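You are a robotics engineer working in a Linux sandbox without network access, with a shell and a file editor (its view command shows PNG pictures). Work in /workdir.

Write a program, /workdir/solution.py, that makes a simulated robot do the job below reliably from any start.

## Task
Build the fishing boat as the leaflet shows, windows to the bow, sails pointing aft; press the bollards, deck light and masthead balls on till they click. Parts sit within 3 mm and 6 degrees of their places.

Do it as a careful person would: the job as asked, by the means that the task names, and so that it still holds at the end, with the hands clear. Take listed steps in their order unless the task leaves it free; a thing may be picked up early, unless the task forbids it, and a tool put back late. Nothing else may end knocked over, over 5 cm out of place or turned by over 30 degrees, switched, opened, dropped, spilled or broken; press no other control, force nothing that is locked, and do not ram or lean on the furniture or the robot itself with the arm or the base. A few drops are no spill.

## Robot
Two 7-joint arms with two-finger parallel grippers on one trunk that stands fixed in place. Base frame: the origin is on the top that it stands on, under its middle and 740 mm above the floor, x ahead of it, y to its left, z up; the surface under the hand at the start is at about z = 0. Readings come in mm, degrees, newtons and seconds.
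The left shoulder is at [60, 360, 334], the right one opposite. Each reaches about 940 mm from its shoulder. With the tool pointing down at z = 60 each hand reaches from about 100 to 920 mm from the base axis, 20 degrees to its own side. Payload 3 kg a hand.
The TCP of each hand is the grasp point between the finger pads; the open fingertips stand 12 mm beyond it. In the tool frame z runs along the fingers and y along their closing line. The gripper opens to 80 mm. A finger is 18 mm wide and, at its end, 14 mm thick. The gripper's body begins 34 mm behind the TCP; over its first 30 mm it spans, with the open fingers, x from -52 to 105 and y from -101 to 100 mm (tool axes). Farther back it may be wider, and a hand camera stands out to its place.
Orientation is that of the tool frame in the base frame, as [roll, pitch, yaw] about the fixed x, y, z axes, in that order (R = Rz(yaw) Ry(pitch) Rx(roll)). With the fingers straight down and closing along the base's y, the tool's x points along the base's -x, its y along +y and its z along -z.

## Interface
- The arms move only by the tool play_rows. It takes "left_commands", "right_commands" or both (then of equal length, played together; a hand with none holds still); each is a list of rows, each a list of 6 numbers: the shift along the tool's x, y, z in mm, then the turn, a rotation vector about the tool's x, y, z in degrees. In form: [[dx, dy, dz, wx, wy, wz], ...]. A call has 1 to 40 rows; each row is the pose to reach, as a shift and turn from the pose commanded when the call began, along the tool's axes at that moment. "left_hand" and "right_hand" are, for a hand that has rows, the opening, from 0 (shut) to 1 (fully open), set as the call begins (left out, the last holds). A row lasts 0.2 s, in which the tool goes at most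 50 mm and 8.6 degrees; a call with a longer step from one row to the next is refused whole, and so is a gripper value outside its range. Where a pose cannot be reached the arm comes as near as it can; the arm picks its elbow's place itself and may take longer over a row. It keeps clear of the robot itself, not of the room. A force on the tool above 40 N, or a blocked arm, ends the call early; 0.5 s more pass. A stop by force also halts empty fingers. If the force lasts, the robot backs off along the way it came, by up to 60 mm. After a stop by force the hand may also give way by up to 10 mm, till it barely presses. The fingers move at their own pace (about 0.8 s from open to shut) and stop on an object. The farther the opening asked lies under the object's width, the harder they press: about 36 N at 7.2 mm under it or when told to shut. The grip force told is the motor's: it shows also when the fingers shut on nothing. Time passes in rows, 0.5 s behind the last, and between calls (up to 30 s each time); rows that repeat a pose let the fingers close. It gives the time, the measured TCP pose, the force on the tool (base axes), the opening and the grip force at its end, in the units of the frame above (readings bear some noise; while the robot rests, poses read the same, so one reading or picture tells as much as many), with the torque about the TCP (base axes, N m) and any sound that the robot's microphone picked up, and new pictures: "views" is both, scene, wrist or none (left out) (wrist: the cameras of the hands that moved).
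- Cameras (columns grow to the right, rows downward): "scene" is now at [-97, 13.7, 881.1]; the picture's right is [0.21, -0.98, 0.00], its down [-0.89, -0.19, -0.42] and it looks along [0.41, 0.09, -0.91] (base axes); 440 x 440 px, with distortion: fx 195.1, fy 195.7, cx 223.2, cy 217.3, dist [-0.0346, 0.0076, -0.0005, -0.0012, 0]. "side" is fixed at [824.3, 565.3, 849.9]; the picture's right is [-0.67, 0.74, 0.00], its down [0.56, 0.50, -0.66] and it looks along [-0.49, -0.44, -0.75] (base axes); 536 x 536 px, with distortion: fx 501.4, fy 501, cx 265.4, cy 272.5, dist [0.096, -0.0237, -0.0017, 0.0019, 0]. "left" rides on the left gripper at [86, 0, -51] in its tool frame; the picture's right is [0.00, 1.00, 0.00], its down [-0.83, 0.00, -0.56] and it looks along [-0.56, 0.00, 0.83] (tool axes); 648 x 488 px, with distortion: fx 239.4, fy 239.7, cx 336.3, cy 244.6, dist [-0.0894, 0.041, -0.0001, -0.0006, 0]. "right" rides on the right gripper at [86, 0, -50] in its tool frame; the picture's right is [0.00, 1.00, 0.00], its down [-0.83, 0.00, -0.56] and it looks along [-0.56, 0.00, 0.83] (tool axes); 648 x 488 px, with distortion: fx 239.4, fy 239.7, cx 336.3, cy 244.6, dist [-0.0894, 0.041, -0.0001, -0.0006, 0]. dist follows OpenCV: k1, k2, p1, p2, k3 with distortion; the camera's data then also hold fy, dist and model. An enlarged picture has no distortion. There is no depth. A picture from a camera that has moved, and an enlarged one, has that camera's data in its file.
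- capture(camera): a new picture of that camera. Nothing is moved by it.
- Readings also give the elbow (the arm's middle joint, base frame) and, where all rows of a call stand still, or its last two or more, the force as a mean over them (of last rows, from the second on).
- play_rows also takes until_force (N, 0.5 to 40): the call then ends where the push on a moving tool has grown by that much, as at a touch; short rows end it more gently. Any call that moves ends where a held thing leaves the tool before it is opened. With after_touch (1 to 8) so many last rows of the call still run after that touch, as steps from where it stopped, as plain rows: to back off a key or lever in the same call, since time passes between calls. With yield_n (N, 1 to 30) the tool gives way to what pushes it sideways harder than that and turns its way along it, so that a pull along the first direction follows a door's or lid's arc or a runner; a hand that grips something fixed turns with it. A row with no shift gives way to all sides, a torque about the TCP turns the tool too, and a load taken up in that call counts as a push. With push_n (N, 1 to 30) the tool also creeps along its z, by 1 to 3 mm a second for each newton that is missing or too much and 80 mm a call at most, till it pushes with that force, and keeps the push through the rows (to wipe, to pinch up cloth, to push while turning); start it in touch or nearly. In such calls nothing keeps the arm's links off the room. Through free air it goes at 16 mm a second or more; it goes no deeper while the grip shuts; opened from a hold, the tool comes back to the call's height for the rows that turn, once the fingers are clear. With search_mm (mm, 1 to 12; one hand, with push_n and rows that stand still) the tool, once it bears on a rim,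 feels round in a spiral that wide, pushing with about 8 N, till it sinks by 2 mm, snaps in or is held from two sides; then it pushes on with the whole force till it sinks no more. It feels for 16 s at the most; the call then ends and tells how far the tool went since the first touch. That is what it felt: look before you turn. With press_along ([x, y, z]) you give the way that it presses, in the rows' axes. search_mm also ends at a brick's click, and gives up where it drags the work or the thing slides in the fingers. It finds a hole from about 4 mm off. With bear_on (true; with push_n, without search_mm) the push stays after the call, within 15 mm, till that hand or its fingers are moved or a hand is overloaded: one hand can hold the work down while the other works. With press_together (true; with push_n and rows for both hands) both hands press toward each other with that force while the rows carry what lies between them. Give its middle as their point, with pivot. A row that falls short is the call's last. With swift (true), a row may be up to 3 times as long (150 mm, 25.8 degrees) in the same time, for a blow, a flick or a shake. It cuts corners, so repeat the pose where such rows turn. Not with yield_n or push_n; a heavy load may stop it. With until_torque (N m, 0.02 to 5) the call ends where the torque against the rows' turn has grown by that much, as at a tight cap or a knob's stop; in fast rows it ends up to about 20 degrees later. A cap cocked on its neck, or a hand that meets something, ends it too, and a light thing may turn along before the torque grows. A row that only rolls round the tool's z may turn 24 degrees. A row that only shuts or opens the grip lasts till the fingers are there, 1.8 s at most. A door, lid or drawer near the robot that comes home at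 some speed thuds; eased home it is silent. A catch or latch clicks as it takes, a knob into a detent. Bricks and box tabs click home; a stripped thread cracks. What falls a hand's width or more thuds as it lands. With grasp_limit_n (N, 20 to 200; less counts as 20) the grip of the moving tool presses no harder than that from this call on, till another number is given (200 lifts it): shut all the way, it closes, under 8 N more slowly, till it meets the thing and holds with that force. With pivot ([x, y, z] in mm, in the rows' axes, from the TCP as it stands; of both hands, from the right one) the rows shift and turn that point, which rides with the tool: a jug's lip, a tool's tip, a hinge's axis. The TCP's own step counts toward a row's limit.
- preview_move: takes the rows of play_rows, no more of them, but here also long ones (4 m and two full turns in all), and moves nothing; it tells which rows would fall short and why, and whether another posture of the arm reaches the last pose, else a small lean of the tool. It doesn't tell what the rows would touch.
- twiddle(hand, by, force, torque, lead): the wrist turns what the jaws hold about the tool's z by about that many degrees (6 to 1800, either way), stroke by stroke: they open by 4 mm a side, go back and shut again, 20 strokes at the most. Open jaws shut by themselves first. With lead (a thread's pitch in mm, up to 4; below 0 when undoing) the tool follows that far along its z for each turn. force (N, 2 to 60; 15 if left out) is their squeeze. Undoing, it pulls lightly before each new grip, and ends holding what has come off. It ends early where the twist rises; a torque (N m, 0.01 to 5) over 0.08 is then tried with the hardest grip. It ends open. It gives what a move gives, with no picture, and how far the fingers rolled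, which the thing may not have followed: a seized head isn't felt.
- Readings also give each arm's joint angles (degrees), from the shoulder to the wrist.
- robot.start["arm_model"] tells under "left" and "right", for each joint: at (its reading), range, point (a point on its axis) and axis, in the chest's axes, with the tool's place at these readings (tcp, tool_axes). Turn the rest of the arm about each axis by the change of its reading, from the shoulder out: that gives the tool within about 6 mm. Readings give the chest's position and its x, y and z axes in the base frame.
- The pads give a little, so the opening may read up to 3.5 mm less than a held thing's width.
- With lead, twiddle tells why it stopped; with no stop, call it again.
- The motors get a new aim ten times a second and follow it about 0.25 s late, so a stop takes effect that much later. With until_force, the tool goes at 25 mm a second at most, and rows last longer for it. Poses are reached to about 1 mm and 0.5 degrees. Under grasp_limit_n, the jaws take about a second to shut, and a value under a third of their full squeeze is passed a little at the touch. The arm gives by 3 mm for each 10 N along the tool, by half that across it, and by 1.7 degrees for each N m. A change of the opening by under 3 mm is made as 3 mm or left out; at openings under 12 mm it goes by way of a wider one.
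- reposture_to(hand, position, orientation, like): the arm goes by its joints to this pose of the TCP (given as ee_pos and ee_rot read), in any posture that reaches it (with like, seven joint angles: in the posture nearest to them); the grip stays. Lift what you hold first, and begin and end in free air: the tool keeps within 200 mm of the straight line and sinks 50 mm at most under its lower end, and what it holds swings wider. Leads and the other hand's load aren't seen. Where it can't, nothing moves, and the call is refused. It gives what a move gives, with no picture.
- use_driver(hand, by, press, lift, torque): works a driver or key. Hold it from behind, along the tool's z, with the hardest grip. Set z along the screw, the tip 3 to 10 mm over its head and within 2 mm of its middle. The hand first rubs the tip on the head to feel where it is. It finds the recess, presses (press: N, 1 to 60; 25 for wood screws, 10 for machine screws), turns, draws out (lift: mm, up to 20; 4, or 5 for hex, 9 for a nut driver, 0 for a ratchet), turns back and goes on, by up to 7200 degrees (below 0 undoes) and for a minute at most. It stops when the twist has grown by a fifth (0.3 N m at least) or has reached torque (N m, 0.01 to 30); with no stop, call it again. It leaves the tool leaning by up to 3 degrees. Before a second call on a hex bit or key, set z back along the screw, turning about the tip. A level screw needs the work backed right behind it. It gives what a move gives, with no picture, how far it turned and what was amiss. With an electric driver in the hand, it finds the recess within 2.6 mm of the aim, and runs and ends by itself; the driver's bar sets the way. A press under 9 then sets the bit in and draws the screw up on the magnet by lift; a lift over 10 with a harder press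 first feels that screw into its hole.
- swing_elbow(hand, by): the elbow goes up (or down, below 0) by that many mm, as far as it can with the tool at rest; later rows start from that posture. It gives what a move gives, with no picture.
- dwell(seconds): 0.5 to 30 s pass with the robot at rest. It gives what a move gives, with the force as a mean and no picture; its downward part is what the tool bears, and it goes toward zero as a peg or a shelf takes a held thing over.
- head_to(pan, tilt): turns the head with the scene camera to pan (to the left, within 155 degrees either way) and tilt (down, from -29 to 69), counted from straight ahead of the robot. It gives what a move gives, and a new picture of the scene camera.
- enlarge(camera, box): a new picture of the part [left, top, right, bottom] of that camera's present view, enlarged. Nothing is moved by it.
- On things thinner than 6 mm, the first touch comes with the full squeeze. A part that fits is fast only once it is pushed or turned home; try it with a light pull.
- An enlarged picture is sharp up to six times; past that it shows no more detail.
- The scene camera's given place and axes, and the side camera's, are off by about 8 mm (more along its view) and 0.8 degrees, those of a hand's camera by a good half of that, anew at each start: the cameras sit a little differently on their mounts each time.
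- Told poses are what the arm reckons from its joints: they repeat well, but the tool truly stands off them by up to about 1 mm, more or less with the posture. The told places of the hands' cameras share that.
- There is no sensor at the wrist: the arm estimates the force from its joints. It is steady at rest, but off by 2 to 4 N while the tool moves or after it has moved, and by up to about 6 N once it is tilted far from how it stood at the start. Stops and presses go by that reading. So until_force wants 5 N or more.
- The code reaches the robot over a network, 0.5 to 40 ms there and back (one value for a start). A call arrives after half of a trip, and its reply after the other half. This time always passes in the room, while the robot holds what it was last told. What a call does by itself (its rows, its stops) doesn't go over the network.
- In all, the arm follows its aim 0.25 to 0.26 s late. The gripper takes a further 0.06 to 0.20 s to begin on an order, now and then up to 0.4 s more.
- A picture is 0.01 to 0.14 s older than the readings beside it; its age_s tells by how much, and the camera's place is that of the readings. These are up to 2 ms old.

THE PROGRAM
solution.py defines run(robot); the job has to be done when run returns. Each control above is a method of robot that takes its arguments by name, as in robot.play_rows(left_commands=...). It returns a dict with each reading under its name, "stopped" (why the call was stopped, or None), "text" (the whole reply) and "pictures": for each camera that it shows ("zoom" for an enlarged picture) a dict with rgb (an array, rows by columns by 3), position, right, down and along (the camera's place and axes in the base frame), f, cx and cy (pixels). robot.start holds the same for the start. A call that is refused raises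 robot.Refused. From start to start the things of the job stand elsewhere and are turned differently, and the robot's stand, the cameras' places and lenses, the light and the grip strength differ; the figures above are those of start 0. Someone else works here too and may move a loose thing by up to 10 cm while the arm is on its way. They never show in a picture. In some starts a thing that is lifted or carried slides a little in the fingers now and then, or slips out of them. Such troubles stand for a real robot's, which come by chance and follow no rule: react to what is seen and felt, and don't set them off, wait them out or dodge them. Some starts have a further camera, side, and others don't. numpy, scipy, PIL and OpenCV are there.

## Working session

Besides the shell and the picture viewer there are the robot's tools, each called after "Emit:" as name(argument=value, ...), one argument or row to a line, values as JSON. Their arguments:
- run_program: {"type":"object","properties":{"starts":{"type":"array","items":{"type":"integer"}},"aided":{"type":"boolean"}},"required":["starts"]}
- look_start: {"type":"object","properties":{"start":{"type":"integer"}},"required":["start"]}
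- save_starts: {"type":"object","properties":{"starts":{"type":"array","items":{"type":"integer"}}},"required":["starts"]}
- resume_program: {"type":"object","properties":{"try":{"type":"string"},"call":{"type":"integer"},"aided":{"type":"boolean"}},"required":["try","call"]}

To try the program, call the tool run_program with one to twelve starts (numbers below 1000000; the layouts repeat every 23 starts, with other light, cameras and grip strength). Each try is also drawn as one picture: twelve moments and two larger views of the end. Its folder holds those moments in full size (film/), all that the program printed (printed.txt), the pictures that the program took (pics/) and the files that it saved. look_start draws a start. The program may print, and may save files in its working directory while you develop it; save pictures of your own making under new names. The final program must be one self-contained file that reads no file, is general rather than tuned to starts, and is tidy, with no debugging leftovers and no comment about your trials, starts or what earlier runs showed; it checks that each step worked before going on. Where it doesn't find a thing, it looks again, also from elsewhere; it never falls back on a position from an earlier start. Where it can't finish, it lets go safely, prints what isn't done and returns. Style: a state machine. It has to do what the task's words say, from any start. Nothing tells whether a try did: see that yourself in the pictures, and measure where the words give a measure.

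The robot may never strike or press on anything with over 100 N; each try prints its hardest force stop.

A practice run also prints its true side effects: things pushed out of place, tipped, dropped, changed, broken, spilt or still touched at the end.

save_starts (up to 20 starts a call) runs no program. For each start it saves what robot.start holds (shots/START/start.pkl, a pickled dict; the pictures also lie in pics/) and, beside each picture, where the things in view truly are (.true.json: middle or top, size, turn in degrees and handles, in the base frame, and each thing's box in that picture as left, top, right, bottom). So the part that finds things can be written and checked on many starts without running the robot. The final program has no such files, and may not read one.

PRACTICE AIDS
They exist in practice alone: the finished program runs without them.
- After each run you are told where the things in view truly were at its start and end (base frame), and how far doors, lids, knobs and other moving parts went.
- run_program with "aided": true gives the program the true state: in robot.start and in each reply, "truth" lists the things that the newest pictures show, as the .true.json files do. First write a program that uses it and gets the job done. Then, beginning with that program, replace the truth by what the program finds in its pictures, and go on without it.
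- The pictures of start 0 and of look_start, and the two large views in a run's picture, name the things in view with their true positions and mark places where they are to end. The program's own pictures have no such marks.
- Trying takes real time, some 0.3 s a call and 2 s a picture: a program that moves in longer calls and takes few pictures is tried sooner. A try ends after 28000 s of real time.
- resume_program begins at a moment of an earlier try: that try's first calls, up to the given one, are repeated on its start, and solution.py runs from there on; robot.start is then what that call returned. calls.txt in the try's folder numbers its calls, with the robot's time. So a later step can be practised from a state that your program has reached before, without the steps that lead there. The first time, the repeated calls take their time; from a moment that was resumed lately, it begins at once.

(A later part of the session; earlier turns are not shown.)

View /workdir/v/a.png

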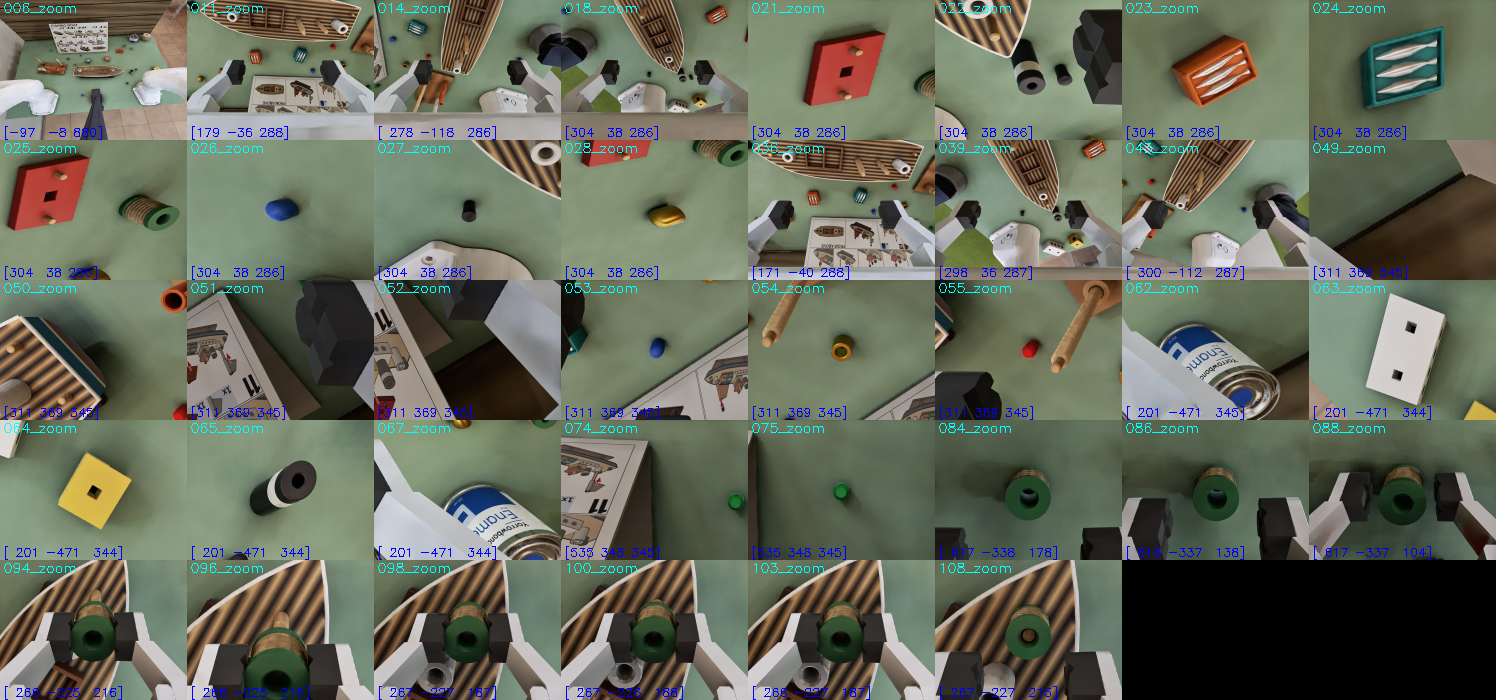

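View /workdir/v/b.png

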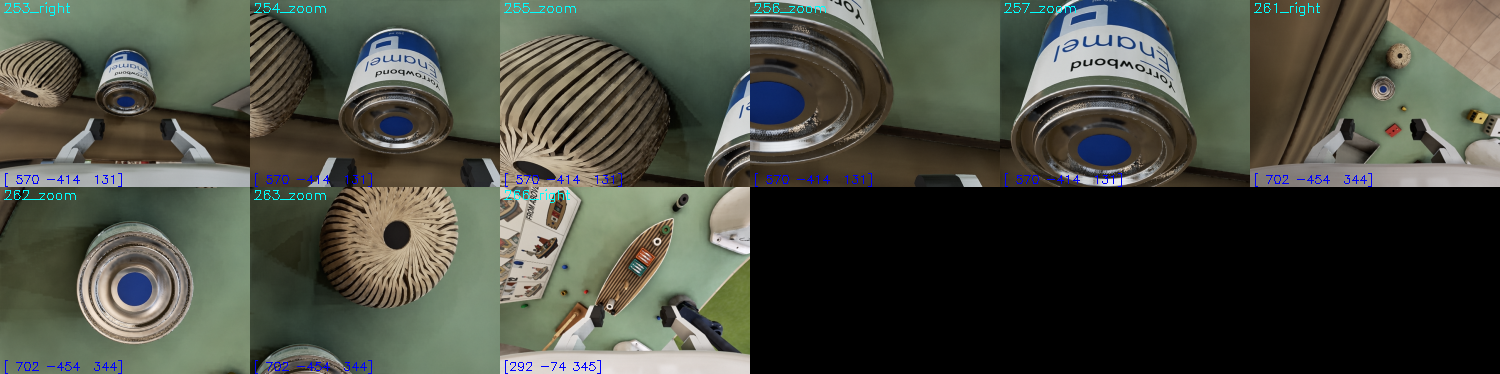

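```bash
cd /workdir && grep -n "def look" -A32 src/h_*.py | head -60; grep -n "def __init__" -A28 src/h_*.py | head -70; sed -n 42,100p src/f_world.py; cat runs/057_start1055/pics/061_right.json; ls shots | head -30
```

```text
218:    def look(self, points=None, margin=0.0):
219-        """A picture: the camera's whole view, or the part of it that shows base-frame points with a margin."""
220-        if points is None:
221-            picture = self.call("capture", camera=self.name)["pictures"][self.name]
222-        else:
223-            whole, points = View(self.lens), np.atleast_2d(points)
224-            whole.pose = self.pose @ self.mount @ self.correction
225-            ways = circle(1, 0, count=4) @ whole.pose[:3, :3].T
226-            pixels = whole.project(np.r_[(points[:, None] + margin * ways).reshape(-1, 3),
227-                                         points.mean(0) + NARROWEST_VIEW * ways])
228-            size = whole.size * np.clip(np.max(np.ptp(pixels, axis=0) / whole.size), 1 / 6, 1)
229-            corner = np.clip((pixels.min(0) + pixels.max(0) - size) / 2, 0, whole.size - size)
230-            box = np.r_[corner, corner + size].round().astype(int).tolist()
231-            picture = self.call("enlarge", camera=self.name, box=box)["pictures"]["zoom"]
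232-        view = View(picture, self.correction)
233-        view.tool = view.told @ inverse(self.mount)
234-        view.robot = [self.world.beads(self.arm, False), self.world.beads(self.world.other(self.arm)),
235-                      (PALM, view.tool), *((FINGER, view.tool @ pose) for pose in finger_poses(self.opening))]
236-        self.stand(view.tool)
237-        return view.balance(self.green)
24:    def __init__(self, robot, world, arm):
25-        self.robot, self.world, self.arm, self.name = robot, world, arm, arm.name
26-        self.correction = np.eye(4)     # from the camera's pose as told to its true one
27-        self.green = TABLE_GREEN        # the table's colour in its latest pictures
28-        self.load = None                # the part held
29-        self.grip = None                # the tool's pose in that part's axes
30-        self.first_grip = None          # the same, before the part could sag or slide
31-        self.held_width = 0.0           # the opening just after it was gripped
32-        self.clicked = False            # whether a click was heard since
33-        self.way_out = -np.inf          # while the fingers are among things: the height to go straight back to
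34-        self.lean = 0.0                 # how far from upright that way is
35-        self.astray = False             # the robot has picked another posture than the one that the route asked for
36-        self.idle_force = np.zeros(3)   # what the force reads with nothing touched
37-        self.note(robot.start)
38-        self.mount = inverse(self.pose) @ View(robot.start["pictures"][self.name]).told
39-        self.lens = robot.start["pictures"][self.name]
40-
41-    def note(self, reply):
42-        self.force = np.array(reply[f"{self.name}_ft_force"], float)
43-        self.clicked |= any(word in str(reply.get("heard")) for word in ("snap", "click"))
44-        turn = Rotation.from_euler("xyz", reply[f"{self.name}_ee_rot"], degrees=True)
45-        self.stand(frame(reply[f"{self.name}_ee_pos"], rotation=turn.as_matrix()))
46-        self.world.postures[self.arm] = np.array(reply[f"{self.name}_joint angles"], float)
47-        self.world.openings[self.arm] = float(reply[f"{self.name}_grip_width"])
48-        if self.load and self.opening < self.held_width - 3.5:
49-            raise Slipped(f"a part slipped in the {self.name} hand")
50-        return reply
51-
52-    def stand(self, pose):
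class World:
    """The robot, the room and the things on the table, as far as they are known."""

    def __init__(self, start):
        self.arms = [Arm(name, start) for name in ("right", "left")]
        self.postures, self.openings = {}, {}
        self.trails = {arm: [] for arm in self.arms}     # postures that each arm has lately passed through
        self.refused = {arm: [] for arm in self.arms}    # postures that have proved to be of no use
        head = np.asarray(start["pictures"]["scene"]["position"], float)
        post = np.linspace(circle(22, 100, count=12), circle(40, head[2], head[0], head[1], count=12), 4)
        base = [lathe([(74, 0), (70, 70), (58, 140)]), block(165, 194, 0, 20, -72), block(150, 150, 0, 85, -55)]
        self.fixtures = [*(fixture(base, frame(arm.shoulder * [1, 1, 0])) for arm in self.arms),
                         fixture([lathe([(53, 0), (53, 36), (36, 86)]), block(168, 58, 85, 103, -11), post[:3]])]
        # What the robot takes for its own body, as upright rods with round ends: x, y, radius, bottom, top.
        rods = np.array([(0, 0, 72.5, 0, 120), (-50, 0, 74, 78, 78), (0, 0, 66, 138, 138), (0, 0, 55, 138, 205)])
        self.body = [(0, 0, 8, 0, 600), *(rod + [*arm.shoulder[:2], 0, 0, 0] for arm in self.arms for rod in rods)]
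        self.head = fixture([post[2:], block(160, 160, head[2] - 80, head[2] + 80, head[0], head[1])])
        self.hull, self.rack, self.leaflet = Thing(HULL), Thing(RACK), Thing(LEAFLET)
        self.parts = {step: Thing(step.kind, frame(step.racked), self.rack) if step.racked else Thing(step.kind)
                      for step in STEPS}
        self.clutter = []
        self.table = np.array([[-100.0, -600.0], [750.0, 600.0]])    # its near right and far left corners
        self.unknown = 230.0                                         # things not yet seen may stand this high

    @property
    def complete(self):
        """Whether the place of every part is known."""
        return all(part.pose is not None for part in self.parts.values())

    def things(self, skip=()):
        every = [self.head, *self.fixtures, *self.clutter, self.hull, self.rack, self.leaflet, *self.parts.values()]
        return [thing for thing in every if thing not in skip and thing.pose is not None]

    def riders(self, thing):
        """The thing and all that it carries."""
        return [thing, *(rider for part in self.parts.values() if part.parent is thing for rider in self.riders(part))]

    def laden(self, thing):
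        """A thing together with the low parts that have been fitted to it: those things, and their joint shape."""
        steps = tuple(step for step, part in self.parts.items() if part.parent is thing and not step.racked)
        return [thing, *(self.parts[step] for step in steps)], boat_shape(steps) if steps else thing.shape

    def seat(self, step):
        """Where a step's part is to sit: on the hull, or on the part that carries it."""
        if step.on is None or self.parts[step.on].parent is not self.hull:
            return self.hull.pose @ frame(step.seat)
        return self.parts[step.on].pose @ frame(np.subtract(step.seat, step.on.seat))

    def floors(self):
        """The things on which a part may come to lie, with the heights of their tops."""
        boxes = [(part, step.seat[2] + step.kind.grippable[1]) for step, part in self.parts.items()
                 if part.parent is self.hull and len(step.kind.widths) == 2]
        return [(self.hull, DECK), (self.rack, RACK_TOP), *boxes]

    def other(self, arm):
        return self.arms[1 - self.arms.index(arm)]

    def on_table(self, points, inset=0.0):
        return np.all((points[..., :2] > self.table[0] + inset) & (points[..., :2] < self.table[1] - inset), -1)
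{"position": [201.3, -470.5, 344.6], "right": [0.6424, 0.7664, 0.0017], "down": [0.7357, -0.6174, 0.2785], "along": [0.2145, -0.1777, -0.9604], "f": 239.4, "cx": 336.3, "cy": 244.6, "fy": 239.7, "dist": [-0.0894, 0.041, -0.0001, -0.0006, 0], "model": "radial", "age_s": 0.022}0
1
10
11
12
13
14
15
16
17
18
19
2
20
21
22
23
24
3
4
46
5
6
7
8
9
```

Emit:
save_starts(
  starts=[1055],
)

```text
shots/1055: start.pkl, pics/000_scene.true.json, pics/000_right.true.json, pics/000_left.true.json, pics/000_side.true.json
```

```bash
cd /workdir && python3 - <<'E'
import sys
sys.path.insert(0,'dev')
from ed import *
sub('f_world.py', "# how many edge points bore out its pose", "# how strongly the pictures bore out its pose")
sub('i_scout.py', "laden = [*world.riders(world.hull), *world.riders(world.rack)] if self.missing() else []",
 "laden = [*world.riders(world.hull), *world.riders(world.rack), *world.clutter] if self.missing() else []")
sub('i_scout.py', """        covered = covered[~screened(4000 * UP, self.cells[covered], world.screens(world.clutter), 22)]
        image = np.isin(np.arange(len(self.cells)), covered).reshape(len(self.axes[0]), -1)
""", """        self.seen[covered] = ~screened(4000 * UP, self.cells[covered], world.screens(world.clutter), 22)
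        image = (self.seen & np.isin(np.arange(len(self.cells)), covered)).reshape(len(self.axes[0]), -1)
""")
sub('i_scout.py', """        asked[asked] = view.shows(points[asked], self.world.screens(), 3.5)
""", """        suspect = self.world.clutter if self.missing() else []
        asked[asked] = view.shows(points[asked], self.world.screens(suspect), 3.5)
""")
sub('i_scout.py', """        if best.kind is MAST and best.share < 0.6:      # one long edge will match almost anything
            return False

        def doubt(part):
            \"\"\"It is the part known to lie there, else a missing one, else the nearest, which has been moved.\"\"\"
            return 12 if part.pose is None else gap(part.pose, best.pose)

        part = min((part for part in self.loose(hand) if part.kind is best.kind), key=doubt)
        if doubt(part) < 140:
            part.put(self.faced([view], part, best.pose))
        return doubt(part) < 140
""", """        in_clutter = any(thing.shape.distance(point[None])[0] <= 0 for thing in self.world.clutter)
        if (in_clutter or best.kind is MAST) and best.share < 0.6:      # a mast's long edge matches almost anything
            return False
        part = self.sighted_part(hand, best)
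        if part:
            there = part.pose is not None and gap(part.pose, best.pose) < 12
            part.evidence = max(best.score, there * part.evidence)
            part.put(self.faced([view], part, best.pose))
            if in_clutter:
                self.map_clutter()
        return bool(part)

    def sighted_part(self, hand, sighting):
        \"\"\"Which loose part a sighting shows, or None if it is one too many.

        It is the part known to lie there, else a missing one, else one that has been moved from near by, else one
        whose place rests on a much poorer sighting.
        \"\"\"
        def doubt(part):
            return 12 if part.pose is None else gap(part.pose, sighting.pose)

        parts = [part for part in self.loose(hand) if part.kind is sighting.kind]
        nearest, least_sure = min(parts, key=doubt), min(parts, key=lambda part: part.evidence)
        if doubt(nearest) < 140:
            return nearest
        return least_sure if sighting.score > least_sure.evidence + 0.3 else None
""")
E
python3 build.py && python3 dev/lint.py && grep -n "def distance" -A16 src/*.py | head -50
cat > dev/w6.py <<'E'
import sys,pickle,json,cv2,numpy as np,importlib.util
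spec=importlib.util.spec_from_file_location('S',sys.argv[1]); S=importlib.util.module_from_spec(spec); sys.modules['S']=S; spec.loader.exec_module(S)
D='/workdir/runs/057_start1055/pics/'
def pic(n):
    p=json.load(open(D+n+'.json')); p['rgb']=cv2.imread(D+n+'.png')[...,::-1].copy(); return p
class R:
    start=pickle.load(open('/workdir/shots/1055/start.pkl','rb')); Refused=Exception
    def capture(s,camera): return dict(s.start,pictures={camera:s.wide})
    def enlarge(s,camera,box):
        w=S.View(s.wide); c=w.ground(np.array([(box[0]+box[2])/2,(box[1]+box[3])/2]),0)
        def d(n):
            v=S.View(pic(n)); return np.linalg.norm(v.ground(v.size/2,0)-c)
        n=min(s.zooms,key=d); print('  zoom',n,round(d(n))); return dict(s.start,pictures={'zoom':pic(n)})
r=R(); b=S.Builder(r); W=b.world; sc=b.scout; h=b.hand
W.hull.put(S.frame([256,-40,0],-95)); W.rack.put(S.frame([340,330,0],-102)); W.leaflet.put(S.frame([600,50,0],0))
W.table=np.array([[-100.,-600],[760,600]]); print(W.table)
h.note=lambda reply:reply
sc.track=lambda v,t:None; sc.look_at_pegs=lambda *a:None
ex=S.examine
def examine(view,kind,*a):
    s=ex(view,kind,*a)
    if s.credible: print('     ',next(st.name for st in S.STEPS if st.kind is kind),s.pose[:3,3].round(),round(s.cover,2),round(s.share,2),'ring',round(S.ringed(view,s),2))
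    return s
S.examine=examine
def scan():
    r.wide=pic('061_right'); r.zooms=['062_zoom','063_zoom','064_zoom','065_zoom','067_zoom']; sc.scan(h)
    print({st.name:(p.pose[:2,3].round().tolist(),round(p.evidence,2)) for st,p in W.parts.items() if p.pose is not None and p.parent is None})
def clutter(): print('clutter',[t.shape.middle.round().tolist() for t in W.clutter])
step=next(s for s in S.STEPS if s.name=='deckhouse'); P=W.parts[step]
print('first scan'); scan()
print('with the wrong place kept'); P.put(S.frame([640,-440,0],0)); v=sc.wide(h); sc.note_bare(v); sc.map_clutter(); clutter()
b.miss(P,np.array([640.,-440,0]),100); scan(); clutter()
E
echo OLD; python3 dev/w6.py bak/solution_057.py; echo NEW; python3 dev/w6.py solution.py
```

```text
unused top []
src/b_shapes.py:121:    def distance(self, points):
src/b_shapes.py-122-        """From each point to the surface; beyond the grid, somewhat less."""
src/b_shapes.py-123-        inside = np.clip(points, self.low - FIELD_MARGIN, self.high + FIELD_MARGIN)
src/b_shapes.py-124-        cells = (inside - self.low + FIELD_MARGIN) / self.grain
src/b_shapes.py-125-        within = self.grain * ndimage.map_coordinates(self._field, cells.T, order=1, mode="nearest")
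src/b_shapes.py-126-        beyond = np.abs(points - inside)
src/b_shapes.py-127-        return np.sqrt(within ** 2 + np.sum(beyond * (beyond + 2 * FIELD_MARGIN), 1))
src/b_shapes.py-128-
src/b_shapes.py-129-
src/b_shapes.py-130-@dataclass
src/b_shapes.py-131-class Beads:
src/b_shapes.py-132-    """Spheres that stand in for an arm where it hides things."""
src/b_shapes.py-133-
src/b_shapes.py-134-    centres: np.ndarray
src/b_shapes.py-135-    radii: np.ndarray
src/b_shapes.py-136-
src/b_shapes.py-137-    def hides(self, eye, points, margin=0.0):
OLD
[[-100. -600.]
 [ 760.  600.]]
first scan
  zoom 062_zoom 11
  zoom 063_zoom 4
      deckhouse [ 139. -498.   -0.] 0.88 0.6 ring 0.98
  zoom 067_zoom 183
  zoom 064_zoom 1
      wheelhouse [ 245. -489.   -0.] 0.86 0.51 ring 0.98
      deck light [ 252. -462.    8.] 0.47 0.58 ring 0.5
  zoom 065_zoom 1
      smokestack [ 240. -289.    0.] 0.75 0.42 ring 0.98
  zoom 067_zoom 102
  zoom 067_zoom 90
  zoom 065_zoom 62
{'deckhouse': ([139.0, -498.0], 0.0), 'smokestack': ([240.0, -289.0], 0.0), 'wheelhouse': ([245.0, -489.0], 0.0)}
with the wrong place kept
clutter [[135.0, -500.0, 55.0], [410.0, -130.0, 27.0], [510.0, -250.0, 55.0]]
  zoom 062_zoom 8
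  zoom 067_zoom 103
  zoom 067_zoom 90
  zoom 065_zoom 62
{'smokestack': ([240.0, -289.0], 0.0), 'wheelhouse': ([245.0, -489.0], 0.0)}
clutter [[135.0, -500.0, 55.0], [410.0, -130.0, 27.0], [510.0, -250.0, 55.0]]
NEW
[[-100. -600.]
 [ 760.  600.]]
first scan
  zoom 062_zoom 11
  zoom 063_zoom 4
      deckhouse [ 139. -498.   -0.] 0.88 0.6 ring 0.98
  zoom 067_zoom 183
  zoom 064_zoom 1
      wheelhouse [ 245. -489.   -0.] 0.86 0.51 ring 0.98
      deck light [ 252. -462.    8.] 0.47 0.58 ring 0.5
  zoom 065_zoom 1
      smokestack [ 240. -289.    0.] 0.75 0.42 ring 0.98
  zoom 067_zoom 102
  zoom 067_zoom 90
  zoom 065_zoom 62
{'deckhouse': ([139.0, -498.0], 1.49), 'smokestack': ([240.0, -289.0], 1.17), 'wheelhouse': ([245.0, -489.0], 1.38)}
with the wrong place kept
clutter [[135.0, -500.0, 55.0], [410.0, -130.0, 27.0], [510.0, -250.0, 55.0]]
  zoom 062_zoom 8
  zoom 063_zoom 4
      deckhouse [ 139. -498.   -0.] 0.88 0.6 ring 0.98
  zoom 067_zoom 102
  zoom 067_zoom 90
  zoom 065_zoom 62
{'deckhouse': ([139.0, -498.0], 1.49), 'smokestack': ([240.0, -289.0], 1.17), 'wheelhouse': ([245.0, -489.0], 1.38)}
clutter [[135.0, -500.0, 55.0], [410.0, -130.0, 27.0], [510.0, -250.0, 55.0]]
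```

```bash
cd /workdir && grep -n "^def screened" -A12 src/*.py; python3 - <<'E'
import sys
sys.path.insert(0,'dev')
from ed import *
sub('i_scout.py', """        in_clutter = any(thing.shape.distance(point[None])[0] <= 0 for thing in self.world.clutter)
        if (in_clutter or best.kind is MAST) and best.share < 0.6:      # a mast's long edge matches almost anything
            return False
""", """        if best.kind is MAST and best.share < 0.6:      # one long edge will match almost anything
            return False
        clutter = [(thing.shape, thing.pose) for thing in self.world.clutter]
        in_clutter = screened(4000 * UP, carry(best.pose, [best.kind.shape.middle]), clutter, 0)[0]
        if in_clutter and best.share < 0.48:
            return False
""")
E
python3 build.py && python3 dev/lint.py; cat >> dev/w6.py <<'E'
print('can'); S.examine=ex
for n in ('062_zoom','067_zoom','254_zoom','257_zoom','262_zoom','263_zoom'):
    r.zooms=[n]; r.enlarge=lambda camera,box:dict(r.start,pictures={'zoom':pic(n)})
    v=h.look(np.array([600.,-400,0]),50); v.screens=[]; c=v.ground(v.size/2,12)
    o=[ex(v,step.kind,c+d,25,step.kind.usual_rests) for d in S.grid([-25,0,25],[-25,0,25],[0])]
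    print(n,sorted({(round(s.cover,2),round(s.share,2),round(S.ringed(v,s),2)) for s in o},key=lambda t:-t[0]-t[1])[:4])
E
timeout 200 python3 dev/w6.py solution.py | sed 's/np.float64//g' | tail -17
```

```text
src/b_shapes.py:145:def screened(eye, points, screens, margin=0.0):
src/b_shapes.py-146-    """Which points the screens, given as (shape, pose), hide from the eye."""
src/b_shapes.py-147-    hidden = np.zeros(len(points), bool)
src/b_shapes.py-148-    for shape, pose in screens:
src/b_shapes.py-149-        into = inverse(pose)
src/b_shapes.py-150-        hidden[~hidden] = shape.hides(carry(into, eye), carry(into, points[~hidden]), margin)
src/b_shapes.py-151-    return hidden
unused top []
with the wrong place kept
clutter [[135.0, -500.0, 55.0], [410.0, -130.0, 27.0], [510.0, -250.0, 55.0]]
  zoom 062_zoom 8
  zoom 063_zoom 4
      deckhouse [ 139. -498.   -0.] 0.88 0.6 ring 0.98
  zoom 067_zoom 102
  zoom 067_zoom 90
  zoom 065_zoom 62
{'deckhouse': ([139.0, -498.0], 1.49), 'smokestack': ([240.0, -289.0], 1.17), 'wheelhouse': ([245.0, -489.0], 1.38)}
clutter [[410.0, -130.0, 27.0], [510.0, -250.0, 55.0]]
can
062_zoom [(0.42, 0.23, (0.33)), (0.41, 0.24, (0.33)), (0.41, 0.19, (0.7)), (0.39, 0.19, (0.67))]
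067_zoom [(0.49, 0.17, (0.79)), (0.49, 0.17, (0.67)), (0.46, 0.16, (0.79)), (0.37, 0.12, (0.81))]
254_zoom [(0.41, 0.31, (0.6)), (0.37, 0.25, (0.5)), (0.41, 0.19, (0.62)), (0.45, 0.14, (0.58))]
257_zoom [(0.41, 0.28, (0.5)), (0.41, 0.22, (0.43)), (0.41, 0.21, (0.46)), (0.39, 0.23, (0.52))]
262_zoom [(0.46, 0.23, (0.72)), (0.42, 0.25, (0.78)), (0.46, 0.2, (0.76)), (0.46, 0.19, (0.74))]
263_zoom [(0.42, 0.18, (0.68)), (0.43, 0.15, (0.74)), (0.41, 0.16, (0.7)), (0.39, 0.17, (0.79))]
```

```bash
cd /workdir && cp -r src bak/src_29 && cp solution.py bak/solution_058.py && awk 'length>120' solution.py | wc -l && diff bak/solution_057.py solution.py
```

```text
0
950c950
<     evidence: float = 0.0       # how many edge points bore out its pose
---
>     evidence: float = 0.0       # how strongly the pictures bore out its pose
2195c2195
<         laden = [*world.riders(world.hull), *world.riders(world.rack)] if self.missing() else []
---
>         laden = [*world.riders(world.hull), *world.riders(world.rack), *world.clutter] if self.missing() else []
2218,2219c2218,2219
<         covered = covered[~screened(4000 * UP, self.cells[covered], world.screens(world.clutter), 22)]
<         image = np.isin(np.arange(len(self.cells)), covered).reshape(len(self.axes[0]), -1)
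---
>         self.seen[covered] = ~screened(4000 * UP, self.cells[covered], world.screens(world.clutter), 22)
>         image = (self.seen & np.isin(np.arange(len(self.cells)), covered)).reshape(len(self.axes[0]), -1)
2253c2253,2254
<         asked[asked] = view.shows(points[asked], self.world.screens(), 3.5)
---
>         suspect = self.world.clutter if self.missing() else []
>         asked[asked] = view.shows(points[asked], self.world.screens(suspect), 3.5)
2314a2316,2330
>         clutter = [(thing.shape, thing.pose) for thing in self.world.clutter]
>         in_clutter = screened(4000 * UP, carry(best.pose, [best.kind.shape.middle]), clutter, 0)[0]
>         if in_clutter and best.share < 0.48:
>             return False
>         part = self.sighted_part(hand, best)
>         if part:
>             there = part.pose is not None and gap(part.pose, best.pose) < 12
>             part.evidence = max(best.score, there * part.evidence)
>             part.put(self.faced([view], part, best.pose))
>             if in_clutter:
>                 self.map_clutter()
>         return bool(part)
> 
>     def sighted_part(self, hand, sighting):
>         """Which loose part a sighting shows, or None if it is one too many.
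2315a2332,2334
>         It is the part known to lie there, else a missing one, else one that has been moved from near by, else one
>         whose place rests on a much poorer sighting.
>         """
2317,2318c2336
<             """It is the part known to lie there, else a missing one, else the nearest, which has been moved."""
<             return 12 if part.pose is None else gap(part.pose, best.pose)
---
>             return 12 if part.pose is None else gap(part.pose, sighting.pose)
2320,2323c2338,2342
<         part = min((part for part in self.loose(hand) if part.kind is best.kind), key=doubt)
<         if doubt(part) < 140:
<             part.put(self.faced([view], part, best.pose))
<         return doubt(part) < 140
---
>         parts = [part for part in self.loose(hand) if part.kind is sighting.kind]
>         nearest, least_sure = min(parts, key=doubt), min(parts, key=lambda part: part.evidence)
>         if doubt(nearest) < 140:
>             return nearest
>         return least_sure if sighting.score > least_sure.evidence + 0.3 else None
```

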